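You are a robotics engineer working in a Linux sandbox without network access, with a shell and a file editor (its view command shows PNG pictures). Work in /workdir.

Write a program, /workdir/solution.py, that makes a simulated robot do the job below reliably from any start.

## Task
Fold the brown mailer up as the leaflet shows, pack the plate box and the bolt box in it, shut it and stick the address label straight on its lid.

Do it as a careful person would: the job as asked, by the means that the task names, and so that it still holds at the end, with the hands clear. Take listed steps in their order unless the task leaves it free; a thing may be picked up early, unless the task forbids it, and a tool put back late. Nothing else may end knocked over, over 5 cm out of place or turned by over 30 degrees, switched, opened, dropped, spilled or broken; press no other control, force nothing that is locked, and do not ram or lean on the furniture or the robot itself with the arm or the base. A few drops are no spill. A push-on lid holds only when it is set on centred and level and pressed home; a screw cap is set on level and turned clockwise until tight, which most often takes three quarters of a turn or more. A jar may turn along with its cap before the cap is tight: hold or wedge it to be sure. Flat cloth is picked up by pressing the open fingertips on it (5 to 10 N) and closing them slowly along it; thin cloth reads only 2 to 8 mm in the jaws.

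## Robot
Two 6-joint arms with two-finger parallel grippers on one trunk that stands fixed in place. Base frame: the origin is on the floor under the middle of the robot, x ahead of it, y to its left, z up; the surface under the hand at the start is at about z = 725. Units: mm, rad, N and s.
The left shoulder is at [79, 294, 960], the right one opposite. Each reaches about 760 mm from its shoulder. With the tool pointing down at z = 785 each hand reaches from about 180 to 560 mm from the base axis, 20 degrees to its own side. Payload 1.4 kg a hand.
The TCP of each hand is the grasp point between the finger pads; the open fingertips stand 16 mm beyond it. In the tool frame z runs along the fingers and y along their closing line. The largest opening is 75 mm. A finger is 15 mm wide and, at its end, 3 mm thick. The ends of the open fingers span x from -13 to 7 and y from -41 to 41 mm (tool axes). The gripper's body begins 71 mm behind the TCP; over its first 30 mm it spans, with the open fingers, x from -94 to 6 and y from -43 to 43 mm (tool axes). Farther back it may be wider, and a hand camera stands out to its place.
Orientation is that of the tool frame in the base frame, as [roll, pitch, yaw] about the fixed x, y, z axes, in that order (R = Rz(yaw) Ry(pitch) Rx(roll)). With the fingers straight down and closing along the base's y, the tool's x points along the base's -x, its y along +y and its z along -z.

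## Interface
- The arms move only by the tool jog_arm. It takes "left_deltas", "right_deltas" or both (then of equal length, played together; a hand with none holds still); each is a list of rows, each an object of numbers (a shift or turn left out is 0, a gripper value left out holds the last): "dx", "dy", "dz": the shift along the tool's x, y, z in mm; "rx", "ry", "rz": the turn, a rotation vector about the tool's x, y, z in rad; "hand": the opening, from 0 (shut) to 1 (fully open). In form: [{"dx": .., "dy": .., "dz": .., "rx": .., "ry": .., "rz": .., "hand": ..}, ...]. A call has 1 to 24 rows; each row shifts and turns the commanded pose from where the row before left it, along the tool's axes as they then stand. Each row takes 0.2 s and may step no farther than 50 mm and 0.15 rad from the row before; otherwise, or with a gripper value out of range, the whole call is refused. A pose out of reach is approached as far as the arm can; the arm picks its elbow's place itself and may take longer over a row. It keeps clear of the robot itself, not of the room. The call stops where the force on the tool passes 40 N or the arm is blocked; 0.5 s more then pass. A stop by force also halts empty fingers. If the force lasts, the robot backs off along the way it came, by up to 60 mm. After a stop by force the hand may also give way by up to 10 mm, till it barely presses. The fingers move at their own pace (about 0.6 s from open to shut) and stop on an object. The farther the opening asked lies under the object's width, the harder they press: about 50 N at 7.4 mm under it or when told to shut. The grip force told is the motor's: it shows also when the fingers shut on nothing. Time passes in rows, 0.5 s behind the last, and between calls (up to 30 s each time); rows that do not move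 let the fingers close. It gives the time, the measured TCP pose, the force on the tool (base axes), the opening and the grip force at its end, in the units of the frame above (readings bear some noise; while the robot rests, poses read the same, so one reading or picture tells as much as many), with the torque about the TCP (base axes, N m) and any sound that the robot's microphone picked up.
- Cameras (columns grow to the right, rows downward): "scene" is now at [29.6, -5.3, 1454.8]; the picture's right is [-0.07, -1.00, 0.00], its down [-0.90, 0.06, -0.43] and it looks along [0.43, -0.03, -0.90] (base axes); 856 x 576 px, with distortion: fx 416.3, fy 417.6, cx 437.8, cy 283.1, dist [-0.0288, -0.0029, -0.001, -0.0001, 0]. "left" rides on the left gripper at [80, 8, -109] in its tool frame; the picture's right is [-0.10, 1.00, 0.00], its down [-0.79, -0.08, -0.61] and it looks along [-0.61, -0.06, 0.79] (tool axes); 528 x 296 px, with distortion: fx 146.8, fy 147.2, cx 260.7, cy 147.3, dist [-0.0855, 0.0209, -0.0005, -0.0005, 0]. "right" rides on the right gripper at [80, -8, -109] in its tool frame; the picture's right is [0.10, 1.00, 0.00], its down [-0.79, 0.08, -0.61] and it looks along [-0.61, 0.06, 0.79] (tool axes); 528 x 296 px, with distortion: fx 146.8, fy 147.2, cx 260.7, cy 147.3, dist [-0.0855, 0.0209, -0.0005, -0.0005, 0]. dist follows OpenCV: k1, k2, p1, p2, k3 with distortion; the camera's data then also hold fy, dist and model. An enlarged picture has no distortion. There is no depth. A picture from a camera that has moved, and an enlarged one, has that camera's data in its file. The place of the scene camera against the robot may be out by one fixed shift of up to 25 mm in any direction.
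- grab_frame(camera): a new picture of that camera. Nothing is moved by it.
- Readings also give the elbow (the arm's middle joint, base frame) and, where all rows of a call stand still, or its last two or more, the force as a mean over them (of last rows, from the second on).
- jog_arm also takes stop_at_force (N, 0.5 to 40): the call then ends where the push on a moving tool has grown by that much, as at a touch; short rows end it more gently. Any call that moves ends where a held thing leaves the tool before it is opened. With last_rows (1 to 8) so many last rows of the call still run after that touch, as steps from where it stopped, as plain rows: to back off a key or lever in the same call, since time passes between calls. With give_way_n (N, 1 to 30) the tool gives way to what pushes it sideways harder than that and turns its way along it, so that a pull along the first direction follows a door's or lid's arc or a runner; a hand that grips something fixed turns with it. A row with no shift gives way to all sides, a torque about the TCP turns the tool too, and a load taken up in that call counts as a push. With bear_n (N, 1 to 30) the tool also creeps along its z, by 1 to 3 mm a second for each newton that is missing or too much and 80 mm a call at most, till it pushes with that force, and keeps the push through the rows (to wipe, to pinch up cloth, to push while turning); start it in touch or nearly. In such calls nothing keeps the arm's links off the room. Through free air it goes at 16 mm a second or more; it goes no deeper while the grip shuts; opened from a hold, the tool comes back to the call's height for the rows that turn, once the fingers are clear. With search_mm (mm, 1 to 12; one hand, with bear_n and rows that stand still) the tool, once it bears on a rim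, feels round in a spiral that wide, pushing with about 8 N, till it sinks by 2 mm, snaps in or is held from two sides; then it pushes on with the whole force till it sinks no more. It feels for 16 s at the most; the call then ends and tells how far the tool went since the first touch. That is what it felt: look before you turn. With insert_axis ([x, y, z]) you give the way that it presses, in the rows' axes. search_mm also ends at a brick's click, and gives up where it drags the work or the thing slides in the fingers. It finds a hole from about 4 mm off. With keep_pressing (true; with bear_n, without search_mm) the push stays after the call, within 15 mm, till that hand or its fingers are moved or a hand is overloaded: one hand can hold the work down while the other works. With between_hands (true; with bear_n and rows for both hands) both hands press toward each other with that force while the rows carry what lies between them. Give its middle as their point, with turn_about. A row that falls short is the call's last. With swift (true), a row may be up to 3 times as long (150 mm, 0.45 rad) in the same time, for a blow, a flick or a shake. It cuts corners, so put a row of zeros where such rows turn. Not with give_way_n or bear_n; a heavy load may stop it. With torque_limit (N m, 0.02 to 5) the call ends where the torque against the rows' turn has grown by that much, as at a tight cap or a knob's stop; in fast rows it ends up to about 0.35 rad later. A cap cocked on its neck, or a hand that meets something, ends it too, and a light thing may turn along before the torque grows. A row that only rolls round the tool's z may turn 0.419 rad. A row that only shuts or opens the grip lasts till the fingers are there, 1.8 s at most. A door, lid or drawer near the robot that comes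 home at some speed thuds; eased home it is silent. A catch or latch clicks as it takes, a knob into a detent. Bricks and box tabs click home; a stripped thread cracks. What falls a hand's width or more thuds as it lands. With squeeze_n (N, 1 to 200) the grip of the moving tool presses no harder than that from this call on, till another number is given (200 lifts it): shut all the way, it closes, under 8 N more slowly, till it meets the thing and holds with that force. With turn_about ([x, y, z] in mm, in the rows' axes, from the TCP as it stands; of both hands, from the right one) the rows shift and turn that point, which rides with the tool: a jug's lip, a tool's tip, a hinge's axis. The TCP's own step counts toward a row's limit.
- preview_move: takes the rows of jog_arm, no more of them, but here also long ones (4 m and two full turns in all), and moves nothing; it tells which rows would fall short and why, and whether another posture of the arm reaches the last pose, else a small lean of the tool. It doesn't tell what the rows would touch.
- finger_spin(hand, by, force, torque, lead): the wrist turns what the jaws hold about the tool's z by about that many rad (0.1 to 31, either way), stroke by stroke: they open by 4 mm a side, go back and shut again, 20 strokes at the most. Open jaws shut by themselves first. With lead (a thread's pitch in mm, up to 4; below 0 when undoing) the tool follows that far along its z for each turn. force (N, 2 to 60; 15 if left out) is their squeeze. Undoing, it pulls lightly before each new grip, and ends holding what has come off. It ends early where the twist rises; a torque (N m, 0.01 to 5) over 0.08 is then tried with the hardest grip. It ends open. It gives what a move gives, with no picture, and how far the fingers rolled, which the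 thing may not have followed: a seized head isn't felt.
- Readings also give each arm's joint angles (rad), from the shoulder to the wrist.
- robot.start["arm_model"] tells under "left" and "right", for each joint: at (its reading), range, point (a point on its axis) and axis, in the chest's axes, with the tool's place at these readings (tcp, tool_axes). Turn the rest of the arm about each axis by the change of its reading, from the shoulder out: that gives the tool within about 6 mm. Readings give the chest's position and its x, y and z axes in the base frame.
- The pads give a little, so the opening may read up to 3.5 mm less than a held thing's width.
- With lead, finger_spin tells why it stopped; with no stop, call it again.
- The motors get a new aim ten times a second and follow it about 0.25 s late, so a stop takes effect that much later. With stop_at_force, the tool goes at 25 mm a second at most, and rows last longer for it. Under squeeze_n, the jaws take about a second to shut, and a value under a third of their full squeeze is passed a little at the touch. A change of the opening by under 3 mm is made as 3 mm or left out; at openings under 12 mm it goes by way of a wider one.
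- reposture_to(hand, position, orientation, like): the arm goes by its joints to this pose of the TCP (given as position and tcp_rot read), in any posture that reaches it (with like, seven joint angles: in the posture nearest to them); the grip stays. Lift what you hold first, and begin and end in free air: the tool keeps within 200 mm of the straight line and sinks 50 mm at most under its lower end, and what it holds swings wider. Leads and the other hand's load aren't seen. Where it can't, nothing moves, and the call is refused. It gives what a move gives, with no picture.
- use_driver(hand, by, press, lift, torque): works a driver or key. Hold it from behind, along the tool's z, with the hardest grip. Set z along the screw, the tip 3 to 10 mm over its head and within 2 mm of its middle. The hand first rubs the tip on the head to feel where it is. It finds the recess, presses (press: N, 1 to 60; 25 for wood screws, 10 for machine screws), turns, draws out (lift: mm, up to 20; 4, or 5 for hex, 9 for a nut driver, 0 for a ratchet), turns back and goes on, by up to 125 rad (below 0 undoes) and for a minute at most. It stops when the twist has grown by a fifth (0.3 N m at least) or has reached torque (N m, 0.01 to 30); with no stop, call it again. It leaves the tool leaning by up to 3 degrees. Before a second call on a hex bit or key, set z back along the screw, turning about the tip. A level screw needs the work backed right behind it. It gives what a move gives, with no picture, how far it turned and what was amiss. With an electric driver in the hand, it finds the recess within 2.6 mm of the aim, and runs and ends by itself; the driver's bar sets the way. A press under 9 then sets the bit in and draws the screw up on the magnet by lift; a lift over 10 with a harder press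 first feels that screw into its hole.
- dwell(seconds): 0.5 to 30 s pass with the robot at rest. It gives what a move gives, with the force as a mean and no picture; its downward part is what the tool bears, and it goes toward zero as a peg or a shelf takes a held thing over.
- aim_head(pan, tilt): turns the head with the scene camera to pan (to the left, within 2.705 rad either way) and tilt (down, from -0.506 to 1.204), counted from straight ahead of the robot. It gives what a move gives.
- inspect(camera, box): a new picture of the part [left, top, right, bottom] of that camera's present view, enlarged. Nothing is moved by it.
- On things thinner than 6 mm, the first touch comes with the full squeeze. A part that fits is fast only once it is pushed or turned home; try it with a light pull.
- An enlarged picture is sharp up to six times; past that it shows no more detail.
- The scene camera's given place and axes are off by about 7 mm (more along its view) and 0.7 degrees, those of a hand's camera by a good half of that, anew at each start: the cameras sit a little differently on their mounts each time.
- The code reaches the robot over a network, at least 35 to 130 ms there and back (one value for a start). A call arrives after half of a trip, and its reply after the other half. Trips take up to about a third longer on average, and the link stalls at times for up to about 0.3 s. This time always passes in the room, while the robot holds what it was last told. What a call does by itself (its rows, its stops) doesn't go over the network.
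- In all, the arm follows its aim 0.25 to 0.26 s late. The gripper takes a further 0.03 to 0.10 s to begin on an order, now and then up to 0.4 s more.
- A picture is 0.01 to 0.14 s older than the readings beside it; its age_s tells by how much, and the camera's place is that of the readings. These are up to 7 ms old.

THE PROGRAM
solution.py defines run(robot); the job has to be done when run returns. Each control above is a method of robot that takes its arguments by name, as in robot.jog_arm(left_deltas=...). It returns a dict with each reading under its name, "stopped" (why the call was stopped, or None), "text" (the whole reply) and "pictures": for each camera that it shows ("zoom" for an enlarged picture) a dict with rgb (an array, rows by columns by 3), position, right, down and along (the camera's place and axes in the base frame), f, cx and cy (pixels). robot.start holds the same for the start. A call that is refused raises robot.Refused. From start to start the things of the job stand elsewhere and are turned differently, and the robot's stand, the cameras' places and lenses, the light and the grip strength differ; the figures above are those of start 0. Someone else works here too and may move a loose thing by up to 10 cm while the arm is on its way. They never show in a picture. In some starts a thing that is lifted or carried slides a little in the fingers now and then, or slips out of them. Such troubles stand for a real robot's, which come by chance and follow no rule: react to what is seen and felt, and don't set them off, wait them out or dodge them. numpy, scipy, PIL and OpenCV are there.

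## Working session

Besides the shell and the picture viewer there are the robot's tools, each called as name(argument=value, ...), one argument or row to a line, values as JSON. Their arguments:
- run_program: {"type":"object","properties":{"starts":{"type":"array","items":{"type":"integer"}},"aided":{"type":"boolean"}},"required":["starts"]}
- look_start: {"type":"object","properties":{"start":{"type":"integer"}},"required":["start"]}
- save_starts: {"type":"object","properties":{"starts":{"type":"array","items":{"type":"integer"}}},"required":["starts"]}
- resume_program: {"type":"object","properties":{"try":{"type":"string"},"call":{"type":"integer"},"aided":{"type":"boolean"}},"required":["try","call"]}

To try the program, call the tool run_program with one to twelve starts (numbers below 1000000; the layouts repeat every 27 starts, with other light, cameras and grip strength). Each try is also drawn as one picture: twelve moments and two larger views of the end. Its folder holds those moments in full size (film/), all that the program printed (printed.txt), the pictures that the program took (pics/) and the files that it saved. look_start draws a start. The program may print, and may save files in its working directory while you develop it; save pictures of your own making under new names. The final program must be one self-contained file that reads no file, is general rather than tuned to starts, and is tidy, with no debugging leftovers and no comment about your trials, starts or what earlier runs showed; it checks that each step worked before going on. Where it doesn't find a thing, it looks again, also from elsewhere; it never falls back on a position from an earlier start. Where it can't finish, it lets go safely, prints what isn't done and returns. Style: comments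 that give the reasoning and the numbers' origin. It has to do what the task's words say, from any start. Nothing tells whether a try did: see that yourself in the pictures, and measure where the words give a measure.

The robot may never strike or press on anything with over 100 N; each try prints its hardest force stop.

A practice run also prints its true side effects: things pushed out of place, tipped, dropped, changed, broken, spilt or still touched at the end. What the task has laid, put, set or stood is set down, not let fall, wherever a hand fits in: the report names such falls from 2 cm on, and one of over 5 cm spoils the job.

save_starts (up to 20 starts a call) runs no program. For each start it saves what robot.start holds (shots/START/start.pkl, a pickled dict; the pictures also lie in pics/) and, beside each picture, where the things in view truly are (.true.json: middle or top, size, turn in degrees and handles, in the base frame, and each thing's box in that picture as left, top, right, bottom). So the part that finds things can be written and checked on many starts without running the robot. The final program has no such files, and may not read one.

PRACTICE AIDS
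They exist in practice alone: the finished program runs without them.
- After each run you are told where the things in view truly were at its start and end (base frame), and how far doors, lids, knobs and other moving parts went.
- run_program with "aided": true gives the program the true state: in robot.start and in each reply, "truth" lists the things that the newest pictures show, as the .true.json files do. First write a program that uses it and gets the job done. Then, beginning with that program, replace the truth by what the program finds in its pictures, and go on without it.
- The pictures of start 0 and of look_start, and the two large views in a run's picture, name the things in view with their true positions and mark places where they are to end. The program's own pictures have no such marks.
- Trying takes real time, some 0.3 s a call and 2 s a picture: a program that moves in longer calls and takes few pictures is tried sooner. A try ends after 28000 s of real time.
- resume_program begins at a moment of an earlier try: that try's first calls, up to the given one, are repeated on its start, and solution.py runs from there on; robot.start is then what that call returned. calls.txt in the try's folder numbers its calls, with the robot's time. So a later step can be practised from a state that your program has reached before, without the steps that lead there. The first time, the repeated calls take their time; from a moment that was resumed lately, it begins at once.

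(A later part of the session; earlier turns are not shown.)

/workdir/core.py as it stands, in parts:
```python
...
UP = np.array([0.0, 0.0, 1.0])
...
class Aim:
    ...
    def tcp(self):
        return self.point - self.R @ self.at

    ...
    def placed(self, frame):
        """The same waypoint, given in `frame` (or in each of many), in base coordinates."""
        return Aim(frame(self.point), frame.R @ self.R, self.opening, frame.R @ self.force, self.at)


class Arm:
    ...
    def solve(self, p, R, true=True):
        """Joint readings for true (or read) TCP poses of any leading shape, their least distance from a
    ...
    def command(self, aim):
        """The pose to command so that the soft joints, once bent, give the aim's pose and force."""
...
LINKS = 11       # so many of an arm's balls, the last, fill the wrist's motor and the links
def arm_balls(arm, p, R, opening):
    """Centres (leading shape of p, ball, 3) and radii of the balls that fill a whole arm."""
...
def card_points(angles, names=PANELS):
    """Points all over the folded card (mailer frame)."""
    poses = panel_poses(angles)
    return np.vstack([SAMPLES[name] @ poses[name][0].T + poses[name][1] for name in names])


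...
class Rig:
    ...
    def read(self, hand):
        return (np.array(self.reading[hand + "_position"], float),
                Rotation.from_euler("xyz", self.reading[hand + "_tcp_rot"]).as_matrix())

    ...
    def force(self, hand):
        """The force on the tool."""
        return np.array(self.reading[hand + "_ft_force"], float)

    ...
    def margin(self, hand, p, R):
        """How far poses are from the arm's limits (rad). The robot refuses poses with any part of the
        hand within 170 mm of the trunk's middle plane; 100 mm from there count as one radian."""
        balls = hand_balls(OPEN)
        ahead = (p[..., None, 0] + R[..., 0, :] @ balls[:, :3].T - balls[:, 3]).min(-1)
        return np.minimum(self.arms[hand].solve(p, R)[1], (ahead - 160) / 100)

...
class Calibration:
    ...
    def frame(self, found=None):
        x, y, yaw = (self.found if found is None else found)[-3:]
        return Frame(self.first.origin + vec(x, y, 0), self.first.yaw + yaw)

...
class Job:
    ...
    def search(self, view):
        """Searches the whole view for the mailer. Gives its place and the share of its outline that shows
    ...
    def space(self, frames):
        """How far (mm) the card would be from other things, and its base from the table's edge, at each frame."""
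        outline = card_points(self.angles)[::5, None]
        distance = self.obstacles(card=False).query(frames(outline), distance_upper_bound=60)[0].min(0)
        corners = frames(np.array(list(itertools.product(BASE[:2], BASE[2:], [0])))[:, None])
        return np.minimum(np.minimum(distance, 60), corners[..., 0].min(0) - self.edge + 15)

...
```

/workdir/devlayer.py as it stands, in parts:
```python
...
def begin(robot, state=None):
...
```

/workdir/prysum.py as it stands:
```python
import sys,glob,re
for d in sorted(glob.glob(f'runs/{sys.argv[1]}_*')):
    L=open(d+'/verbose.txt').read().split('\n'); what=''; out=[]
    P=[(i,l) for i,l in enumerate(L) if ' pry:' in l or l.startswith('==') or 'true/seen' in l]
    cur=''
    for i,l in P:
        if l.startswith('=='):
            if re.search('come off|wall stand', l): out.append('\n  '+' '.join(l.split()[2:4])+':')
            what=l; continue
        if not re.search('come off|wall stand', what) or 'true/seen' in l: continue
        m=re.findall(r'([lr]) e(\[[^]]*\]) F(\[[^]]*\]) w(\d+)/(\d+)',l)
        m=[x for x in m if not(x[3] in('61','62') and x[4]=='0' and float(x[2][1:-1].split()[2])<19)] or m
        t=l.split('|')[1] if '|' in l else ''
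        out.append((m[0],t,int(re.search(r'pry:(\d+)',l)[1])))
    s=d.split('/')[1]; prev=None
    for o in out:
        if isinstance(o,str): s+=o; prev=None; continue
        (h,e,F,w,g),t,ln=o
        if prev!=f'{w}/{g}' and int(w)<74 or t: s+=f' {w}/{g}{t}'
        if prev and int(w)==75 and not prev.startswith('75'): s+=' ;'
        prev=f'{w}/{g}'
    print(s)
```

resume_program(
  try="117_start14",
  call=161,
  aided=true,
)

```text
start 14: the program ran to its end; ended at 1067 s after 383 calls; force stops 1, the hardest at 40 N; side effects: none; picture: runs/120_start14/film.png
truly, at the start (base frame, mm): brown mailer middle [375.0, 160.0, 726.0], turned -98.0 degrees; plate box middle [307.0, 452.0, 735.0], turned 3.0 degrees; brown mailer inside top [379.0, 160.0, 728.0], turned -98.0 degrees; bolt box middle [545.0, 425.0, 734.0], turned 74.0 degrees; address label middle [398.0, -221.0, 800.0], turned -76.0 degrees; brown mailer right front ear middle [264.0, 43.0, 726.0], turned to -0.0 degrees (shut 90.0, open 0.0); brown mailer right wall top middle [349.0, -13.0, 726.0], turned to 0.0 degrees (shut 90.0, open 0.0); brown mailer right outer wall middle [354.0, 22.0, 726.0], turned to 0.0 degrees (shut 90.0, open 0.0); brown mailer right inner wall middle [344.0, -46.0, 726.0], turned to 0.0 degrees (shut 90.0, open 0.0); brown mailer left front ear middle [303.0, 305.0, 726.0], turned to -0.0 degrees (shut 90.0, open 0.0); brown mailer front wall middle [283.0, 174.0, 726.0], turned to 0.0 degrees (shut 90.0, open 0.0); brown mailer right back ear middle [446.0, 16.0, 726.0], turned to 0.0 degrees (shut 90.0, open 0.0); brown mailer left outer wall middle [395.0, 299.0, 726.0], turned to 0.0 degrees (shut 90.0, open 0.0); brown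 mailer left wall top middle [400.0, 333.0, 726.0], turned to 0.0 degrees (shut 90.0, open 0.0); brown mailer left inner wall middle [406.0, 367.0, 726.0], turned to 0.0 degrees (shut 90.0, open 0.0); brown mailer back wall middle [467.0, 147.0, 726.0], turned to -0.0 degrees (shut 90.0, open 0.0)
truly, at the end (base frame, mm): brown mailer middle [399.0, 134.0, 727.0], turned -82.0 degrees; plate box middle [307.0, 452.0, 735.0], turned 3.0 degrees; brown mailer inside top [403.0, 134.0, 728.0], turned -82.0 degrees; bolt box middle [545.0, 425.0, 734.0], turned 74.0 degrees; address label middle [398.0, -221.0, 800.0], turned -76.0 degrees; brown mailer left inner wall middle [371.0, 340.0, 735.0], turned to 16.2 degrees (shut 90.0, open 0.0); brown mailer left front ear middle [314.0, 256.0, 756.0], turned to -0.3 degrees (shut 90.0, open 0.0); brown mailer left wall top middle [375.0, 307.0, 727.0], turned to 0.1 degrees (shut 90.0, open 0.0); brown mailer left outer wall middle [380.0, 272.0, 727.0], turned to 0.0 degrees (shut 90.0, open 0.0); label feeder middle [442.0, -210.0, 762.0], turned -76.0 degrees; brown mailer left back ear middle [472.0, 278.0, 727.0], turned to 0.1 degrees (shut 90.0, open 0.0); brown mailer front wall middle [332.0, 124.0, 757.0], turned to 78.2 degrees (shut 90.0, open 0.0); brown mailer left lid wing middle [567.0, 275.0, 739.0], turned to 32.6 degrees (shut 90.0, open 0.0); brown mailer back wall middle [492.0, 147.0, 727.0], turned to -0.0 degrees (shut 90.0, open 0.0); brown mailer right inner wall middle [428.0, -72.0, 735.0], turned to 14.8 degrees (shut 90.0, open 0.0); brown mailer lid middle [582.0, 159.0, 727.0], turned to 0.0 degrees (shut 90.0, open 0.0)
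truly, parts that move: brown mailer right front ear turns from 90 (shut) to 0 (open) degrees: -0 at the start, -0.3 to -0 on the way, -0.3 at the end; brown mailer right wall top turns from 90 (shut) to 0 (open) degrees: 0 at the start, 0 to 0.2 on the way, 0.2 at the end; brown mailer right outer wall turns from 90 (shut) to 0 (open) degrees: 0 at the start, 0 to 0 on the way, -0 at the end; brown mailer right inner wall turns from 90 (shut) to 0 (open) degrees: 0 at the start, 0 to 15 on the way, 14.8 at the end; brown mailer left front ear turns from 90 (shut) to 0 (open) degrees: -0 at the start, -0.3 to -0 on the way, -0.3 at the end; brown mailer front wall turns from 90 (shut) to 0 (open) degrees: 0 at the start, 0 to 133.8 on the way, 78.2 at the end; brown mailer right back ear turns from 90 (shut) to 0 (open) degrees: 0 at the start, 0 to 0 on the way, 0 at the end; brown mailer left outer wall turns from 90 (shut) to 0 (open) degrees: 0 at the start, 0 to 0 on the way, 0 at the end
```

```bash
cd /workdir; python3 prysum.py 120; ./S 120; X="holder|approach|route|slid" ./L 40 120_start14
```

```text
120_start14
  front wall: ; 66/14
  front wall: 73/0 64/10 60/4 front=27 75/0 front=5 ; 64/8 60/2 front=50 75/0 front=21 ;
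  back wall: 73/0 58/16 52/0 Lwing=26 72/0 Lwing=7 73/0 57/12 51/0 Lwing=51 72/0 Lwing=21
  back wall: 72/0 56/8 53/5 Lwing=49 73/0 Lwing=22 57/9 50/0 Lwing=70 72/0 Lwing=33
120_start14 | B@286s:stopped in row 8 (left hand): the force on the tool passed i ; R:369s front wall stand ; B@477s:there is no room ; R:798s back wall stand ; B@798s:there is no room ; CRASH GiveUp('the back wall does not stand') run:2762 ensure:2429 ; SNAP 7 1066s crash: Linner=16 Lwing=33 Rinner=15 front=78 | [399.0, 134.0, 727.0] yaw -82 tilt 0 ; END real 856s cpu 65s sim 1066s calls 383
 true/seen | err [0 1.] 0.3
 arrange from [400 135.] -82 worth [-39.] to [395 133.] -82 worth -11
 look share 0.91 moved [-1 5.] 0.3
 true/seen | err [0 1.] 0.3
 arranged [400 135.] -82 worth [-39.]
 BLOCKED the back wall does not stand: there is no room
 look share 0.92 moved [ 0 -0.] -0.0
 true/seen | err [0 1.] 0.3
== 798s back wall stand RETRY
 arranged [400 135.] -82 worth [26.]
 look share 0.90 moved [ 0 -0.] 0.2
 true/seen Lwing=33/29 | err [-0 1.] 0.4
 arrange from [400 135.] -82 worth [-37.] to [395 133.] -82 worth -11
 look share 0.91 moved [-1 5.] 0.5
 true/seen | err [1 1.] 0.5
 arrange from [400 135.] -82 worth [-37.] to [395 133.] -82 worth -11
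 look share 0.91 moved [-1 5.] 0.5
 true/seen | err [1 1.] 0.5
 arrange from [400 135.] -82 worth [-37.] to [395 133.] -82 worth -11
 look share 0.91 moved [-1 5.] 0.5
 true/seen | err [1 1.] 0.5
 arrange from [400 135.] -82 worth [-36.] to [395 133.] -82 worth -11
 look share 0.90 moved [-1 5.] 0.4
 true/seen | err [1 1.] 0.4
 arrange from [400 135.] -82 worth [-35.] to [395 133.] -82 worth -11
 look share 0.91 moved [-1 5.] 0.4
 true/seen | err [1 1.] 0.4
 arrange from [400 135.] -82 worth [-35.] to [395 133.] -82 worth -11
 look share 0.91 moved [-1 5.] 0.4
 true/seen | err [1 1.] 0.4
 arrange from [400 135.] -82 worth [-36.] to [395 133.] -82 worth -11
 look share 0.92 moved [-1 5.] 0.4
 true/seen | err [1 1.] 0.4
 arranged [400 135.] -82 worth [-36.]
 BLOCKED the back wall does not stand: there is no room
 look share 0.90 moved [-0 0.] -0.0
 true/seen | err [1 1.] 0.4
CRASH GiveUp('the back wall does not stand') run:2762 ensure:2429
SNAP 7 1066s crash: Linner=16 Lwing=33 Rinner=15 front=78 | [399.0, 134.0 -82
END real 856s cpu 65s sim 1066s calls 383
```

```bash
cd /workdir; W=230 ./V 120_start14 'hold r' 22; X="true/seen" ./L 200 120_start14 | awk '/back wall stand/{f=1} f' | head -30
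```

```text
335 hold r[0 1 10] 
338 hold r[-0 -1 16] 
342 pry l e[-3 3 3] F[-1 0 1] w75/0 r[-1 1 15] 
344 pry l e[-6 1 -1] F[1 1 10] w74/0 r[-0 -0 16] 
347 pry l e[-5 -5 -4] F[2 -1 19] w75/0 r[-0 1 15] 
347 pry l e[-0 -1 -1] F[1 -1 22] w75/0 r[0 1 15] 
349 pry l e[1 5 2] F[2 -5 20] w66/14 r[-0 1 16] 
351s stopped in row 8 (left hand): the force on the tool passed its limit at 40 N 
 BLOCKED the front wall does not stand: stopped in row 8 (left hand): the force on the tool passed its limit at 40 N 
356 recover l e[2 -0 -3] F[0 0 -1] w73/0 r[0 1 1] | front=2 M[436 141 726]-75
359 recover r e[-1 -2 -3] F[1 0 -1] w75/0 
 look share 0.92 moved [0 2] -0.8
 true/seen | err [0 2] 0.5
== 369s front wall stand RETRY
 arranged [435 143] -75 worth [ 24 -107]
 holder right free 24 apart 40 at [73 9 3] z [-4 0 -9] x [-9 0 4]
 approach 0.92
382 hold r[2 -2 9] 
384 hold r[1 -3 16] 
389 pry l e[-0 2 2] F[-1 -0 0] w73/0 r[1 -1 16] 
391 pry l e[-4 -2 -2] F[-0 1 9] w73/0 r[0 -0 15] 
393 pry l e[-5 -5 -4] F[1 0 18] w73/0 r[1 0 15] 
== 477s back wall stand
 arranged [436 143.] -75 worth [24.]
 holder right free 14 apart 41 at [88 0 3.] z [-4 0 -9.] x [-9 0 4.]
 approach 0.92
 look share 0.92 moved [ 1 -0.] -0.0
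 arrange from [436 142.] -75 worth [-215.] to [395 133.] -82 worth -11
 route cost 8 space 43
 slide 4 of 4 worth 50 25 [-75 147.] [ 0 0 -10.] 22 [149 -41.] [ 0 0 -10.]
 approach 0.92
 slid miss [-1 -1 0.] bias [-1 -1 0.] miss [-3 0 0.] bias [-3 0 0.]
 look share 0.92 moved [ 0 11.] 1.8
 arrange from [406 135.] -80 worth [-54.] to [395 133.] -82 worth -11
 route cost 4 space 42
 slide 3 of 3 worth 50 25 [-75 147.] [ 0 0 -10.] 22 [149 -41.] [ 0 0 -10.]
 approach 0.88
 slid miss [-1 -1 0.] bias [-1 -1 0.] miss [-2 0 0.] bias [-3 0 0.]
 look share 0.92 moved [-1 7.] 0.8
 arrange from [402 135.] -81 worth [-44.] to [395 133.] -82 worth -11
 route cost 4 space 43
 slide 3 of 3 worth 50 25 [-75 147.] [ 0 0 -10.] 22 [149 -41.] [ 0 0 -10.]
 approach 0.88
 slid miss [-1 -0 0.] bias [-1 -0 0.] miss [-3 1 0.] bias [-3 1 0.]
 look share 0.90 moved [-1 7.] 0.8
 arrange from [402 135.] -81 worth [-44.] to [395 133.] -82 worth -11
 route cost 4 space 43
 slide 3 of 3 worth 50 25 [-75 147.] [ 0 0 -10.] 22 [149 -41.] [ 0 0 -10.]
 approach 0.90
 slid miss [-1 -1 0.] bias [-1 -1 0.] miss [-4 1 0.] bias [-4 1 0.]
 look share 0.92 moved [-1 7.] 0.7
 arrange from [401 135.] -81 worth [-42.] to [395 133.] -82 worth -11
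```

```bash
cd /workdir; cat dry.py | head -60; ls runs/120_start14
```

```text
import sys,glob,runpy,os,time
sys.path.insert(0,'/workdir')
from dev import *
class Fake:
    class Refused(Exception): pass
    def __init__(s,n):
        s.start=pickle.load(open(f'/workdir/shots/{n}/start.pkl','rb'))
        T={t['name']:t for f in glob.glob(f'/workdir/shots/{n}/pics/*.true.json') for t in json.load(open(f))['things']}
        s.start['truth']=list(T.values()); s.r=dict(s.start); s.r.pop('truth')
        s.c={h:pose(s.r,h) for h in('left','right')}; s.n=0; s.r['text']=''; s.rows=0
    def set(s,c,w):
        s.c=dict(c)
        for h in w: s.r[h+'_gripper_width']=w[h]
    def jog_arm(s,**kw):
        s.n+=1
        for h in s.c:
            for i,w in enumerate(kw.get(h+'_deltas',[])):
                p,R=s.c[h]; d=A([w.get(a,0) for a in('dx','dy','dz')]); v=A([w.get(a,0) for a in('rx','ry','rz')])
                assert np.linalg.norm(d)<=50 and np.linalg.norm(v)<=.15
                s.c[h]=p+R@d,R@rot(v); s.r['time_s']+=.2
                if 'hand' in w: s.r[h+'_gripper_width']=75*w['hand']
            p=s.c[h][0].copy(); s.r[h+'_position']=list(p); s.r[h+'_tcp_rot']=list(Ro.from_matrix(s.c[h][1]).as_euler('xyz'))
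        s.r['time_s']+=.6
        s.sq=kw.get('squeeze_n',getattr(s,'sq',0))
        if s.sq==20: s.r['left_gripper_width']=47
        return dict(s.r)
    def grab_frame(s,camera): return dict(pictures=s.start['pictures'])
    def inspect(s,camera,box): return dict(s.r,pictures={'zoom':s.start['pictures'][camera]})
    def dwell(s,seconds): s.r['time_s']+=seconds; return dict(s.r)
    def reposture_to(s,**k): return dict(s.r)
    def aim_head(s,**k): return dict(s.r)
D='/workdir/tmp/dry'+sys.argv[1]; os.makedirs(D,exist_ok=True); os.chdir(D); os.system('rm -f *'); os.environ['DRY']='1'
f=Fake(int(sys.argv[1])); t=time.time()
try: runpy.run_path(os.environ.get('SOL','/workdir/solution.py'))['run'](f); print('dry ok',f.n,'calls',round(f.r['time_s']),'s; cpu',round(time.time()-t,1))
finally:
    import re
    pat=sys.argv[2] if len(sys.argv)>2 else 'WARN|holder|attempt [0-9][0-9]'; near={}
    for l in open('log.txt'):
        if not re.search(pat,l): continue
        m=re.match(r'NEAR (\w+):(\d+) (\w+) (.*?) (-?\d+) \[',l)
        if m: k=(m[1],m[3],m[4]); near[k]=min(near.get(k,(99,0)),(int(m[5]),int(m[2])))
        else: print(l.rstrip()[:170])
    for k,v in near.items(): print('NEAR',*k,*v)
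back_wall_stand.pkl
calls.txt
film
film.png
front_wall_stand.pkl
log.txt
look01.pkl
look02.pkl
look03.pkl
look04.pkl
look05.pkl
look06.pkl
look07.pkl
look08.pkl
look09.pkl
look10.pkl
look11.pkl
look12.pkl
look13.pkl
look14.pkl
look15.pkl
look16.pkl
look17.pkl
look18.pkl
look19.pkl
look20.pkl
look21.pkl
look22.pkl
marks.txt
pics
printed.txt
solution.py
strip0.jpg
verbose.txt
```

View /workdir/runs/120_start14/film.png

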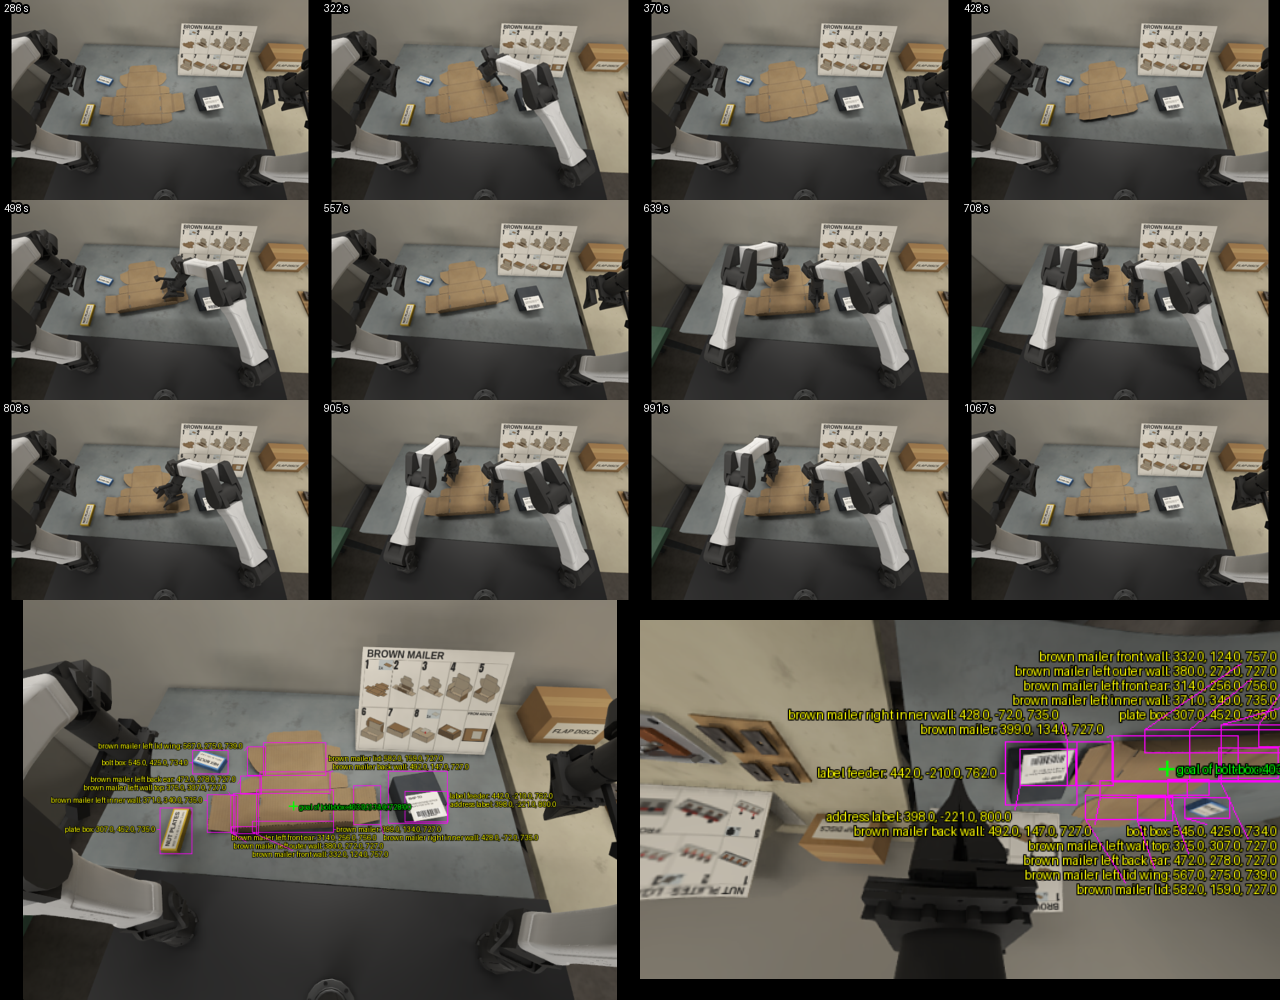

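```bash
cd /workdir; cat > why.py <<'EOF'
# python3 why.py state.pkl 'python code using job, why(frame, work)'
import sys, os, runpy, pickle, re
sys.path.insert(0, '/workdir'); os.environ['DRY'] = '1'
src = open('/workdir/dry.py').read().split("D='/workdir/tmp/dry'")[0]
G = {}; exec(src, G)
state = os.path.abspath(sys.argv[1]); n = int(re.search(r'start(\d+)', state)[1]) % 27
os.makedirs('/workdir/tmp/why', exist_ok=True); os.chdir('/workdir/tmp/why')
import glob
core = ''.join(open(f).read() for f in sorted(glob.glob('/workdir/src/[a-y]_*.py'))) + open('/workdir/devlayer.py').read()
exec(compile(core, 'core', 'exec'))
job = begin(G['Fake'](n), state)
Job.note = lambda s, *t: print('  ', *t)
def why(frame, work, below=14):
    print('place', frame.origin[:2], f'{frame.yaw:.0f}', 'space+5', job.space(frame[None])[0] + 5)
    for hand, steps in work.items():
        arm = job.rig.arms[hand]
        for i, step in enumerate(steps):
            aim = step.placed(frame); c, r = arm_balls(arm, aim.tcp, aim.R, step.opening)
            q = arm.solve(aim.tcp, aim.R)[0]
            d = {'margin': 100 * job.rig.margin(hand, aim.tcp, aim.R), 'cmd': 100 * job.rig.margin(hand, *arm.command(aim)) + 4}
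            for name, cloud in job.things.items(): d[name] = (cKDTree(cloud - 6 * UP * ('box' in name)).query(c)[0] - r).min()
            d['card'] = (cKDTree(frame(card_points(job.angles))).query(c[-LINKS:])[0] - r[-LINKS:]).min() + 10
            if step.tcp[2] < 25 and step.force[2] < -5: d['edge'] = aim.tcp[0] - job.edge - 25
            low = {k: round(float(v)) for k, v in d.items() if v < below}
            if low: print(' ', hand, i, low, 'q', np.degrees(q))
exec(sys.argv[2])
EOF
python3 why.py runs/120_start14/back_wall_stand.pkl '
print(job.edge, np.degrees(job.rig.arms["left"].range).T)
for h in HANDS:
    m = BackFold(h, job.angles); print(h, len(m.entry), len(m.first[::3]), len(m.second[::-3]))
    s, w, f = job.best_place(m.work); print(s, w); why(f, m.work)
'
```

```text
195.0 [[-148.  -88.    2.  -88.    2. -118.]
 [ 173.  118.  175.   88.  178.  118.]]
left 3 4 5
-12.909004520011875 -11.03804376967139
place [395. 133.] -82 space+5 48.618738799998845
  left 1 {'bolt box': 5} q [-21.  63.  85.  -1.  28.  21.]
  left 3 {'bolt box': 7} q [-17.  64.  90. -15.  30.  27.]
  left 7 {'margin': 3, 'cmd': 4} q [ -10.    1.  173.  -33.   41. -111.]
  right 0 {'margin': 4, 'cmd': 10} q [54. 76. 35. 61. 99. 46.]
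  right 1 {'margin': 14, 'feeder': 5} q [ 26.  48. 103.  22.  67. 110.]
right 3 4 5
6.10419501406227 9.459419706370625
place [370. 167.] -90 space+5 32.097948533483155
  right 0 {'leaflet': 12} q [ 17.  62.  87. -26.  50.  57.]
  right 1 {'leaflet': 11, 'feeder': 12} q [ 18.  67.  84. -28.  51.  57.]
  right 2 {'leaflet': 11} q [ 22.  69.  79. -27.  55.  60.]
  right 3 {'leaflet': 12, 'feeder': 10} q [ 22.  71.  80. -31.  54.  58.]
  left 1 {'plate box': 10} q [-24.  40. 121.  28.  68.  63.]
```

```bash
cd /workdir; python3 why.py runs/120_start14/back_wall_stand.pkl '
for h in HANDS:
  for y, lean in ((202, 42), (202, 30), (190, 42), (202, 52), (202,15), (202, -25)):
    p = Pry(h, crease(f"{h} wing", {}, y=y), 54.5, AWAY, lean)
    s, w, f = job.best_place(p.work); print(h, y, lean, round(s), round(w)); why(f, p.work, 10)
'; ls runs/*_start26/*.pkl | grep -v look | tail -5
```

```text
left 202 42 26 26
place [435. 140.] -77 space+5 48.114035717957876
left 202 30 25 26
place [410. 133.] -77 space+5 47.22210937149602
left 190 42 26 26
place [435. 140.] -77 space+5 48.114035717957876
left 202 52 26 26
place [435. 133.] -77 space+5 41.61631530981131
left 202 15 22 26
place [335. 140.] -82 space+5 57.89985163851298
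left 202 -25 -68 -65
place [400. 120.] -50 space+5 16.22801932114384
  left 0 {'margin': -15, 'cmd': 5, 'bolt box': 8} q [-13.  88.  22.  91.  77.  23.]
  left 1 {'margin': -76, 'cmd': -56} q [ -9.  91.  14. 101.  88.  32.]
  left 2 {'margin': -152, 'cmd': -130} q [ -6.  92.  14. 108.  97.  42.]
  left 3 {'margin': -234, 'cmd': -209} q [ -3.  94.  14. 116. 103.  52.]
  left 4 {'margin': -270, 'cmd': -245} q [ -2.  95.  14. 120. 106.  56.]
right 202 42 -22 8
place [345.  40.] -87 space+5 9.422172999682623
right 202 30 -29 3
place [325. -13.] -50 space+5 7.77743308320112
right 190 42 -14 17
place [325.  80.] -50 space+5 22.461893145741897
right 202 52 23 26
place [330. 100.] -74 space+5 35.2064741563362
right 202 15 -34 0
place [ 325. -133.] -77 space+5 6.708694489150398
  right 0 {'leaflet': 7} q [10. 62. 64. 40. 87. -1.]
right 202 -25 -72 -66
place [375. 147.] -130 space+5 23.37917648295322
  right 0 {'feeder': -15} q [17. 76. 45. 73. 68. 55.]
  right 1 {'margin': -84, 'cmd': -89, 'feeder': -11} q [ 20.  91.  13. 101.  75.  60.]
  right 2 {'margin': -207, 'cmd': -212, 'feeder': 2} q [ 22.  92.  13. 111.  81.  66.]
  right 3 {'margin': -328, 'cmd': -332, 'leaflet': -13} q [ 23.  94.  13. 121.  84.  71.]
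  right 4 {'margin': -379, 'cmd': -383, 'leaflet': -23} q [ 24.  95.  13. 125.  86.  74.]
```

```bash
cd /workdir; for d in runs/117_start*; do echo -n "${d#runs/}: "; grep -oE "look share [0-9.]+" $d/log.txt | awk '$3<0.72{printf "%s ", $3} END{print ""}'; done; X="true/seen|holder|approach|slid " W=170 ./L 300 117_start3 | head -48
```

```text
117_start0: 
117_start1: 
117_start14: 
117_start15: 
117_start17: 0.07 
117_start19: 
117_start22: 
117_start25: 
117_start26: 
117_start3: 0.04 0.08 0.07 0.08 0.08 0.09 0.08 0.09 0.08 0.09 0.08 
117_start4: 0.05 0.04 
117_start9: 0.05 0.06 0.11 0.66 0.65 0.63 0.71 0.62 0.60 0.67 0.71 
 search 0.48 [313 -25 725.] 140
 search 0.69 [311 -24 725.] 140
 sight plate box scene [342 358 735.] 11.3 local [ 220 -313 10.] 50.9
 sight bolt box scene [546 188 735.] 17.6 local [ -46 -313 10.] 57.3
 sight label scene [ 312 -414 800.] -114.4 local [-250 300 75.] -74.8
 search 0.72 [310 -23 725.] 140
 calibrated misses [23 20 14 36 14 25 18 29 12 27 13 57 46 10 24 13 22 1.] scene 0.76 [ 1 9 -19.] [ 5 -1 7 -30 15 1 -47 -14 24 -6 -28 1 0 1 1 -5 3 1 1 1 7 13 -20 27 23 -1
 look share 0.75 moved [-0 0.] 0.0
 sight bolt box scene [546 193 734.] 17.8 local [ -44 -306 9.] 57.1
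 sight label scene [ 315 -398 800.] -114.4 local [-239 298 75.] -75.1
== 128s left side come off the
 arrange from [319 -16.] 141 worth [-320 -320 -320 -320.] to [345 13.] -101 worth 26
 route cost 87 space 18
 slide 12 of 14 worth 41 14 [-199 -37.] [ 4 -4 -9.] 22 [-75 147.] [ 0 3 -10.]
 look share 0.04 moved [ 8 16.] 0.3
 search 0.84 [325 45 725.] 192
 look share 0.82 moved [-1 1.] -0.0
 arranged [326 44.] 192 worth [ 20 -231 20 -320.]
 look share 0.83 moved [0 0.] -0.0
 look share 0.82 moved [ 0 -0.] 0.0
== 250s right side come off th
 arrange from [326 44.] 192 worth [-320 -320 -320 -320.] to [415 -27.] -79 worth 20
 route cost 150 space 15
 slide 11 of 11 worth 49 25 [-149 -41.] [ 0 0 -10.] 20 [ 83 103.] [ 0 3 -10.]
 look share 0.08 moved [13 -1.] 0.8
 search 0.06 [364 -57 725.] 321
 look share 0.07 moved [10 10.] 0.3
 arranged [416 -40.] 281 worth [ 15 -319 15 -320.]
 search 0.05 [364 -60 725.] 321
 BLOCKED the right side does not come off the table: the flap does not come up
 look share 0.08 moved [-0 0.] 0.1
 search 0.08 [373 -56 725.] 322
 look share 0.08 moved [3 5.] -0.9
== 415s right side come off th RETRY
 sight bolt box scene [544 239 734.] -11.6 local [-247 181 9.] 66.9
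 arranged [416 -40.] 282 worth [ 16 -319 16 -320.]
 search 0.05 [367 -59 725.] 321
 BLOCKED the right side does not come off the table: the flap does not come up
 look share 0.09 moved [1 0.] -0.2
 search 0.09 [364 -44 725.] 317
 look share 0.08 moved [7 5.] -0.3
== 520s right side come off th RETRY
 arranged [417 -41.] 281 worth [ 15 -319 15 -320.]
 search 0.05 [364 -60 725.] 321
 BLOCKED the right side does not come off the table: the flap does not come up
 look share 0.09 moved [1 0.] -0.1
 search 0.08 [375 -56 725.] 321
 look share 0.08 moved [-1 4.] -1.6
```

```bash
cd /workdir; X="holder|approach" W=170 ./L 400 117_start4 | awk '/left side wall locked/{f=1} f' | head -40
```

```text
== 997s left side wall locked
 look share 0.83 moved [-0 -0.] 0.0
 true/seen | err [3 3.] -0.1
1061s stopped in row 4 (left hand): the arm was blocked
1066s stopped in row 11 (left hand): the arm was blocked
1073s stopped in row 13 (left hand): the arm was blocked
1078s stopped in row 13 (left hand): the arm was blocked
1084s stopped in row 13 (left hand): the arm was blocked
1101s heard: click, click
 look share 0.88 moved [20 18.] -0.8
 true/seen back=88/88 front=87/87 Linner=94/92 Louter=90/90 Ltop=86/88 | err [2 4.] 0.1
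 arrange from [490 70.] 292 worth [-73.] to [ 475 -200.] -114 worth -0
 route cost 852 space 2
 BLOCKED arrange: a pose is out of reach
 look share 0.04 moved [ 6 -5.] -2.9
 true/seen | err [-67 262.] 28.2
 search 0.81 [ 560 -198 725.] 261
 look share 0.84 moved [-2 -2.] -0.0
 true/seen | err [3 2.] 0.2
 arrange from [ 558 -197.] 261 worth [-320.] to [ 475 -200.] -114 worth -0
 route cost 248 space 2
 BLOCKED arrange: the mailer is out of reach
 look share 0.84 moved [-0 -0.] -0.0
 true/seen | err [3 3.] 0.1
 arrange from [ 558 -196.] 261 worth [-320.] to [ 475 -200.] -114 worth -0
 route cost 248 space 2
 BLOCKED arrange: the mailer is out of reach
 look share 0.84 moved [ 0 -0.] 0.0
 true/seen | err [3 2.] 0.2
 arrange from [ 558 -197.] 261 worth [-320.] to [ 475 -200.] -114 worth -0
 route cost 247 space 2
 BLOCKED arrange: the mailer is out of reach
 look share 0.84 moved [-0 0.] -0.0
 true/seen | err [3 2.] 0.2
 arrange from [ 558 -197.] 261 worth [-320.] to [ 475 -200.] -114 worth -0
 route cost 248 space 2
 BLOCKED arrange: the mailer is out of reach
 look share 0.84 moved [-0 -0.] 0.0
 true/seen | err [3 2.] 0.2
 arrange from [ 558 -197.] 261 worth [-320.] to [ 475 -200.] -114 worth -0
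```

```bash
cd /workdir; cat runs/117_start4/marks.txt | tr '\n' ' '; cat > tmp/plan.py <<'EOF'
def plot(frames, name='plan.png'):
    im = np.full((800, 1500, 3), 255, np.uint8)
    px = lambda P: np.c_[800 - P[:, 1], 900 - P[:, 0]].astype(int)
    for n, c in job.things.items():
        for p in px(c): cv2.circle(im, tuple(map(int, p)), 2, (0, 0, 0), -1)
    for f, col in zip(frames, [(0, 0, 255), (255, 0, 0), (0, 160, 0), (0, 160, 255)]):
        for p in px(f(card_points(job.angles))): cv2.circle(im, tuple(map(int, p)), 1, col, -1)
    cv2.line(im, (0, int(900 - job.edge)), (1500, int(900 - job.edge)), (128, 128, 128))
    cv2.imwrite('/workdir/tmp/' + name, cv2.resize(im, None, fx=.6, fy=.6, interpolation=cv2.INTER_AREA))
EOF
python3 why.py runs/117_start4/left_side_wall_locked.pkl '
exec(open("/workdir/tmp/plan.py").read())
job.locked.add("left"); job.angles.update(locked_shape(["left"])); job.angles.update({"left front ear": 90, "left back ear": 90})
L = SideRoll("left"); job.holding = "left"; job.rig.aims["left"] = Aim(L.palm - 10*UP, L.attitude(8), 4, -14*UP, PALM).placed(job.mailer)
m = SideRoll("right"); work = together(m.work, m.ear, job.handle())
s, w, f = job.best_place(work); print(s, w); why(f, work)
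fs=[job.mailer, f]
job.holding = None
for nm, work in (("stand", together(m.work, m.ear, m.stand)), ("noear", together(m.work))):
    s, w, f = job.best_place(work); print(nm, s, w); why(f, work); fs.append(f)
plot(fs)
'
```

```text
left_side_come_off_the 84 right_side_come_off_th 156 front_wall_stand 224 back_wall_stand 343 left_back_ear_folded_i 439 left_front_ear_folded_ 454 back_wall_has_sunk 466 front_wall_has_sunk 474 left_side_wall_locked 485 -41.10073337157444 -4.108631081843441
place [ 475. -193.] -114 space+5 6.395332843450403
  left 0 {'feeder': 7} q [ 44.  70.  60.   7. 108.   5.]
  right 12 {'label': 8} q [  3.  23. 143. -35. 100.  28.]
  right 13 {'label': 5} q [  6.  25. 140. -31. 107.  25.]
  right 14 {'label': 7} q [  8.  27. 138. -29. 113.  22.]
  right 15 {'label': 14} q [  8.  30. 139. -32. 113.  21.]
  right 16 {'feeder': 9, 'label': 11} q [ 13.  34. 131. -20. 131.  12.]
stand -24.17306282381509 -16.292701673671047
place [350. 280.] -79 space+5 22.91216085429837
  left 0 {'cmd': 3} q [ -8.  24. 139.   7.  88.   0.]
  right 0 {'feeder': 11} q [ 31.  41. 116. -23.  68.  39.]
  right 1 {'feeder': 1} q [ 32.  48. 114. -28.  69.  40.]
  right 16 {'margin': 4} q [ 66.  78.  36.  46. 139.  34.]
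noear 15.538338598837154 22.915755536478354
place [350. 287.] -63 space+5 27.289388841195887
```

View /workdir/tmp/plan.png

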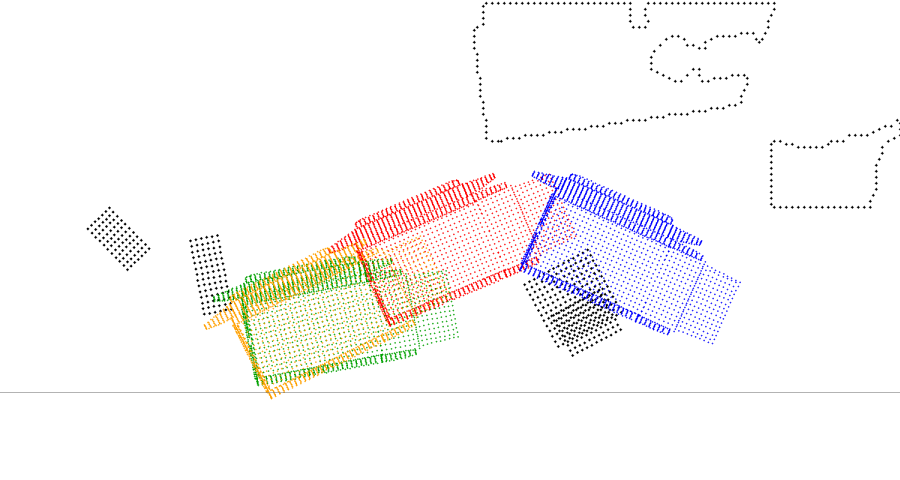

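```bash
cd /workdir; for s in 22 1; do echo "--- $s"; X="holder|approach|true/seen" W=170 ./V 117_start$s '== .*label on the lid' 34; done
```

```text
--- 22
== 1570s label on the lid
 label grips 12:-1/-15/0 12:-1/-15/180 12:1/15/180 12:-1/-30/180 12:-1/-30/0 12:1/30/180
 arranged [444 62] -67 worth [-40 -12 23 -75 -16 23 21 -30 25 21 -114 26 12 24 19 18 23 -51 23 -163 -266]
1579 settle r e[-0 -1 1] F[-1 -1 0] w75/0 
1580 settle r e[1 0 2] F[0 0 1] w75/0 
1581 settle r e[0 0 2] F[1 -0 1] w75/0 
 hover [-59 -23 1] 0.1 share 0.97 0.89
1584 take_label r e[-2 -3 -0] F[1 -1 0] w75/0 
1587 take_label r e[-2 -1 4] F[0 -1 2] w0/54 
1588 take_label r e[-4 -3 -2] F[-0 0 -1] w0/54 
 peel lag [-4 -4 -4]
1591 take_label r e[-1 -2 -2] F[-1 -0 -0] w0/54 
 peel lag [-1 -2 -4]
1593 take_label r e[-0 -1 -1] F[-2 -0 -0] w0/54 
 peel lag [-1 -1 -3]
1601 settle r e[2 -1 3] F[-1 -1 2] w0/54 
1602 settle r e[1 -1 2] F[0 -1 0] w0/54 
 held [38 -12 -3] [-53 -28 -10] share 0.97 0.85
1603 lay_label r e[3 1 4] F[-0 -1 -1] w0/54 
1606 lay_label r e[1 4 16] F[0 -2 4] w0/54 
1607 lay_label r e[1 6 16] F[1 -2 3] w20/0 
1610 lay_label r e[1 2 1] F[-1 1 -1] w20/0 
 look share 0.76 moved [0 -1] -0.6
reckon 0.5 l [-4 -5 -1][-13 15 -2] vs [2 -1 0][-1 0 -3] r [4 0 4][ 6 -11 -2] vs [0 -1 3][5 -3 -2]
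reckon 0.5 l [-3 3 1][10 11 0] vs [2 -1 0][-1 0 -3] r [2 2 5][11 -10 -1] vs [1 -1 2][4 -5 -2]
reckon 0.5 l [3 -2 1][-3 -3 -4] vs [2 -1 0][-1 0 -3] r [-6 1 2][8 20 -1] vs [1 0 1][6 5 -2]
reckon 0.5 l [3 -4 2][-9 -4 -4] vs [2 -1 0][-1 0 -3] r [0 -3 2][-3 2 -4] vs [1 -1 3][1 -0 -3]
reckon 0.5 l [5 -1 0][-2 -7 -2] vs [2 -1 0][-1 0 -3] r [6 -7 4][-16 -16 -3] vs [-1 -1 3][-1 -0 -2]
CRASH GiveUp('the label is not to be seen') run:2764 persist:2454 label:2543 ensure:2436 labelled:2393 survey:2067
SNAP 25 1646s crash: Lfe=90 Linner=94 Louter=90 Ltop=85 Lwing=89 Rfe=90 Rinner=95 Router=90 Rtop=84 lid=91 | [449.0, 63.0, 726.0] yaw -67 tilt 0 | plate [-17 37 12] 0.0 t
END real 2521s cpu 218s sim 1646s calls 815
--- 1
== 2194s label on the lid
 label grips 12:-1/-15/0 12:-1/-15/180 12:1/15/0 12:1/15/180 12:-1/-30/0 12:1/30/180
 arranged [430 6] -69 worth [-80 -45 17 23 -50 26 -75 14 22 -7 11 20 -37 18 13 -12 18 23 13 -65]
2204 settle r e[2 -0 2] F[-0 -0 1] w75/0 
2205 settle r e[2 -1 2] F[1 1 0] w75/0 
 hover [-80 -43 -0] 0.3 share 0.95 0.85
2209 take_label r e[-3 -7 -0] F[1 -1 1] w75/0 
2212 take_label r e[-2 2 2] F[-0 -1 2] w0/52 
2213 take_label r e[-4 -1 -5] F[-2 1 -1] w0/52 
 peel lag [-5 -3 -6]
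2216 take_label r e[1 -4 -2] F[0 -1 -0] w0/52 
 peel lag [1 -4 -4]
2218 take_label r e[1 -3 -2] F[0 -0 -1] w0/52 
 peel lag [-0 -3 -4]
2225 settle r e[2 -4 -0] F[0 -0 1] w0/52 
2226 settle r e[3 -3 0] F[1 0 1] w0/52 
 held [27 -34 2] [-68 -30 21] share 0.86 0.75
2227 lay_label r e[1 -1 2] F[-0 1 1] w0/51 
2230 lay_label r e[1 -1 4] F[-1 0 0] w0/52 
2231 lay_label r e[0 -1 5] F[1 0 0] w20/0 
2235 lay_label r e[1 -1 0] F[-0 0 -1] w20/0 
 look share 0.82 moved [-0 -0] -0.0
reckon 0.5 l [-1 -2 -4][-5 5 -2] vs [0 -1 -3][-2 0 -3] r [-7 1 0][5 19 3] vs [0 -0 -0][2 4 4]
reckon 0.5 l [2 0 -3][-0 -2 -3] vs [0 -1 -3][-2 0 -3] r [7 -2 0][ 1 -18 2] vs [0 -2 0][1 -2 2]
reckon 0.5 l [3 -2 -2][-7 -7 -6] vs [0 -1 -2][-2 0 -3] r [-9 -3 -0][-3 23 -5] vs [-0 -2 1][-1 3 -4]
reckon 0.5 l [4 1 -1][3 -8 -5] vs [0 -0 -2][-2 0 -3] r [2 -4 1][-1 -11 4] vs [-2 -3 1][-0 -2 4]
reckon 0.5 l [-2 1 -3][4 7 -4] vs [0 -1 -2][-2 0 -3] r [7 -5 1][-12 -20 2] vs [-2 -1 1][-3 1 1]
CRASH GiveUp('the label is not to be seen') run:2764 persist:2454 label:2543 ensure:2436 labelled:2393 survey:2067
SNAP 26 2280s crash: Lfe=90 Linner=89 Louter=90 Ltop=90 Lwing=89 Rfe=90 Rinner=97 Router=90 Rtop=82 Rwing=89 front=89 | [428.0, 7.0, 726.0] yaw -69 tilt 0 | plate [-10 37
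END real 3340s cpu 271s sim 2280s calls 1060
```

```bash
cd /workdir; for s in 17 19; do echo "--- $s"; X="holder|approach|true/seen|settle|look share" W=150 ./V 117_start$s '== .*label on the lid' 38; done; ls runs/117_start17 | grep -v look
```

```text
--- 17
== 1454s label on the lid
 label grips 12:1/15/180 12:1/15/0 12:1/30/0 12:1/30/180 11:-1/0/0 11:1/0/0
 arranged [428 26] -73 worth [23 5 22 22 -81 -24 20 24 15 -51 -19 22 10 19 17]
 hover [-26 -41 -4] 0.1 share 1.00 0.96
1473 take_label r e[-1 -0 -1] F[-2 -1 0] w75/0 
1475 take_label r e[-1 1 1] F[0 1 1] w0/58 
1476 take_label r e[-3 -2 -7] F[-0 1 -1] w0/58 
 peel lag [1 -3 -9]
1480 take_label r e[-21 -16 -31] F[-2 -4 -2] w0/56 
 peel lag [ 2 -26 -33]
1482 take_label r e[-3 -2 1] F[-1 -1 1] w20/0 
 BLOCKED the label is not on the lid: the label does not peel
1485 recover r e[-3 -1 -4] F[0 -1 -2] w34/0 
 sight label scene [551 -390 800] -128.0 local [433 -6 75] -55.2
== 1490s label on the lid RETRY
 label grips 11:-1/0/0 10:-1/15/0 10:-1/30/180 10:-1/30/0 9:-1/45/0 6:1/15/0
 arranged [429 25] -73 worth [-80 -51 22 10 19]
 hover [-5 -8 7] 0.2 share 0.98 0.95
1505 take_label r e[-2 -1 -1] F[-1 -0 -1] w75/0 
1508 take_label r e[-0 -0 -1] F[0 -0 1] w0/58 
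1509 take_label r e[-3 -2 -8] F[0 2 -2] w0/58 
 peel lag [-2 -3 -9]
1512 take_label r e[-19 -21 -40] F[-2 1 -12] w0/59 
 peel lag [ 4 -27 -41]
1515 take_label r e[-0 -2 -1] F[-1 -1 0] w20/0 
 BLOCKED the label is not on the lid: the label does not peel
1518 recover r e[-2 -2 -5] F[-0 -0 -0] w34/0 
== 1523s label on the lid RETRY
 label grips 6:1/15/0 6:1/15/180 6:1/30/180 6:1/30/0 5:-1/0/0 5:1/0/0
 arranged [429 25] -73 worth [ 6 23 22 22 -80 -23 20 15 24 -51 -19 22 10 19 17]
 hover [-24 -40 -2] 0.0 share 1.00 0.96
1539 take_label r e[-3 -1 -2] F[-2 -1 0] w75/0 
1542 take_label r e[-6 -1 5] F[1 -2 2] w0/58 
1543 take_label r e[-7 -3 -3] F[-0 2 0] w0/57 
 peel lag [-1 -4 -3]
1546 take_label r e[-6 -3 -6] F[1 0 -1] w0/58 
 peel lag [-0 -4 -7]
1548 take_label r e[-3 -2 -6] F[2 1 -1] w0/57 
--- 19
== 1400s label on the lid
 label grips 12:-1/-15/0 12:-1/-15/180 12:1/15/0 12:-1/-30/0 12:-1/-30/180 11:-1/0/0
 arranged [448 -41] -69 worth [-23 10 21 7 -63 -19 23 21 21 -178 13 22 21 22 21 25 13 -66]
 hover [-20 -17 6] -0.0 share 0.74 0.59
1416 take_label r e[-1 2 2] F[-2 -2 -1] w75/0 
1419 take_label r e[1 -3 3] F[-1 1 2] w0/51 
1420 take_label r e[-0 -6 -5] F[-0 -3 -3] w0/51 
 peel lag [3 -6 -2]
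1423 take_label r e[-11 -25 -40] F[-1 -4 -6] w0/51 
 peel lag [ 0 -27 -38]
1426 take_label r e[0 -0 0] F[-1 -0 -0] w20/0 
 BLOCKED the label is not on the lid: the label does not peel
1429 recover r e[0 1 -7] F[-0 -0 -1] w34/0 
== 1432s label on the lid RETRY
 label grips 12:-1/-15/0 12:-1/-15/180 12:-1/-30/0 12:-1/-30/180 11:-1/0/0 11:-1/0/180
 arranged [449 -40] -70 worth [-23 10 8 -65 -19 23 -181 13 22 21]
 hover [-24 -30 7] 0.1 share 1.00 0.96
1448 take_label r e[2 0 -1] F[1 -0 -0] w75/0 
1450 take_label r e[-2 2 -5] F[0 1 -0] w0/47 
1451 take_label r e[-4 -0 -12] F[-1 -1 -1] w0/47 
 peel lag [-2 -3 -7]
1454 take_label r e[1 0 -3] F[-2 -2 -0] w0/47 
 peel lag [3 -1 2]
1457 take_label r e[1 1 -5] F[-1 -1 -0] w0/47 
 peel lag [2 -0 -1]
 held [ 6 -34 -4] [-68 47 5] share 0.95 0.82
1464 lay_label r e[1 -0 -1] F[1 -1 1] w0/47 
1467 lay_label r e[-2 3 5] F[1 -1 2] w0/47 
1469 lay_label r e[-2 1 0] F[0 -0 -1] w20/0 
1472 lay_label r e[-0 3 -1] F[-0 0 -1] w20/0 
 sight label scene [449 -45 789] -69.8 local [5 -1 64] -0.1
== 1478s label pressed on
1494 dab l e[-1 2 -3] F[0 0 -1] w0/39 
1501 dab l e[-1 3 -3] F[2 2 1] w0/39 
1508 dab l e[-1 1 -3] F[-1 -1 -0] w0/39 
1515 dab l e[1 1 -4] F[-0 -1 -1] w0/39 
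1522 dab l e[-2 1 -5] F[0 -0 -1] w0/40 
1529 dab l e[1 1 -2] F[3 2 -0] w0/39 
back_wall_has_sunk.pkl
back_wall_stand.pkl
bolt_box_packed.pkl
calls.txt
film.png
front_wall_has_sunk.pkl
front_wall_stand.pkl
label_on_the_lid.pkl
left_back_ear_folded_i.pkl
left_front_ear_folded_.pkl
left_side_come_off_the.pkl
left_side_wall_locked.pkl
left_wing_folded_in.pkl
lid_shut.pkl
log.txt
marks.txt
plate_box_packed.pkl
printed.txt
right_back_ear_folded_.pkl
right_front_ear_folded.pkl
right_side_come_off_th.pkl
right_side_wall_locked.pkl
right_wing_folded_in.pkl
solution.py
strip0.jpg
strip1.jpg
strip2.jpg
tuck_folded.pkl
verbose.txt
```

```bash
cd /workdir; X="holder|approach|true/seen|settle|reckon" W=250 ./V 117_start17 '1548 take_label|1548s take_label' 14; python3 - <<'EOF'
import cv2, numpy as np
ims=[]
for s in (22,1,17):
    im=cv2.imread(f'/workdir/runs/117_start{s}/film.png'); ims.append(im[600:1000,:])
cv2.imwrite('/workdir/tmp/ends.png', np.vstack(ims))
EOF
```

```text
1548 take_label r e[-3 -2 -6] F[2 1 -1] w0/57 
 peel lag [1 -0 -6]
 held [ 6 100 2] [-28 -16 -43] share 1.00 0.89
1555 lay_label r e[-4 -3 -2] F[-1 -1 -0] w0/58 
1559 lay_label r e[-3 1 13] F[1 -2 4] w0/57 
1560 lay_label r e[-4 2 14] F[-0 -1 3] w20/0 
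1563 lay_label r e[-2 -0 -1] F[0 1 -2] w20/0 
 look share 0.79 moved [0 -1] -0.5
CRASH GiveUp('the label is not to be seen') run:2764 persist:2454 label:2543 ensure:2436 labelled:2393 survey:2067
SNAP 27 1616s crash:
END real 2470s cpu 204s sim 1616s calls 768
```

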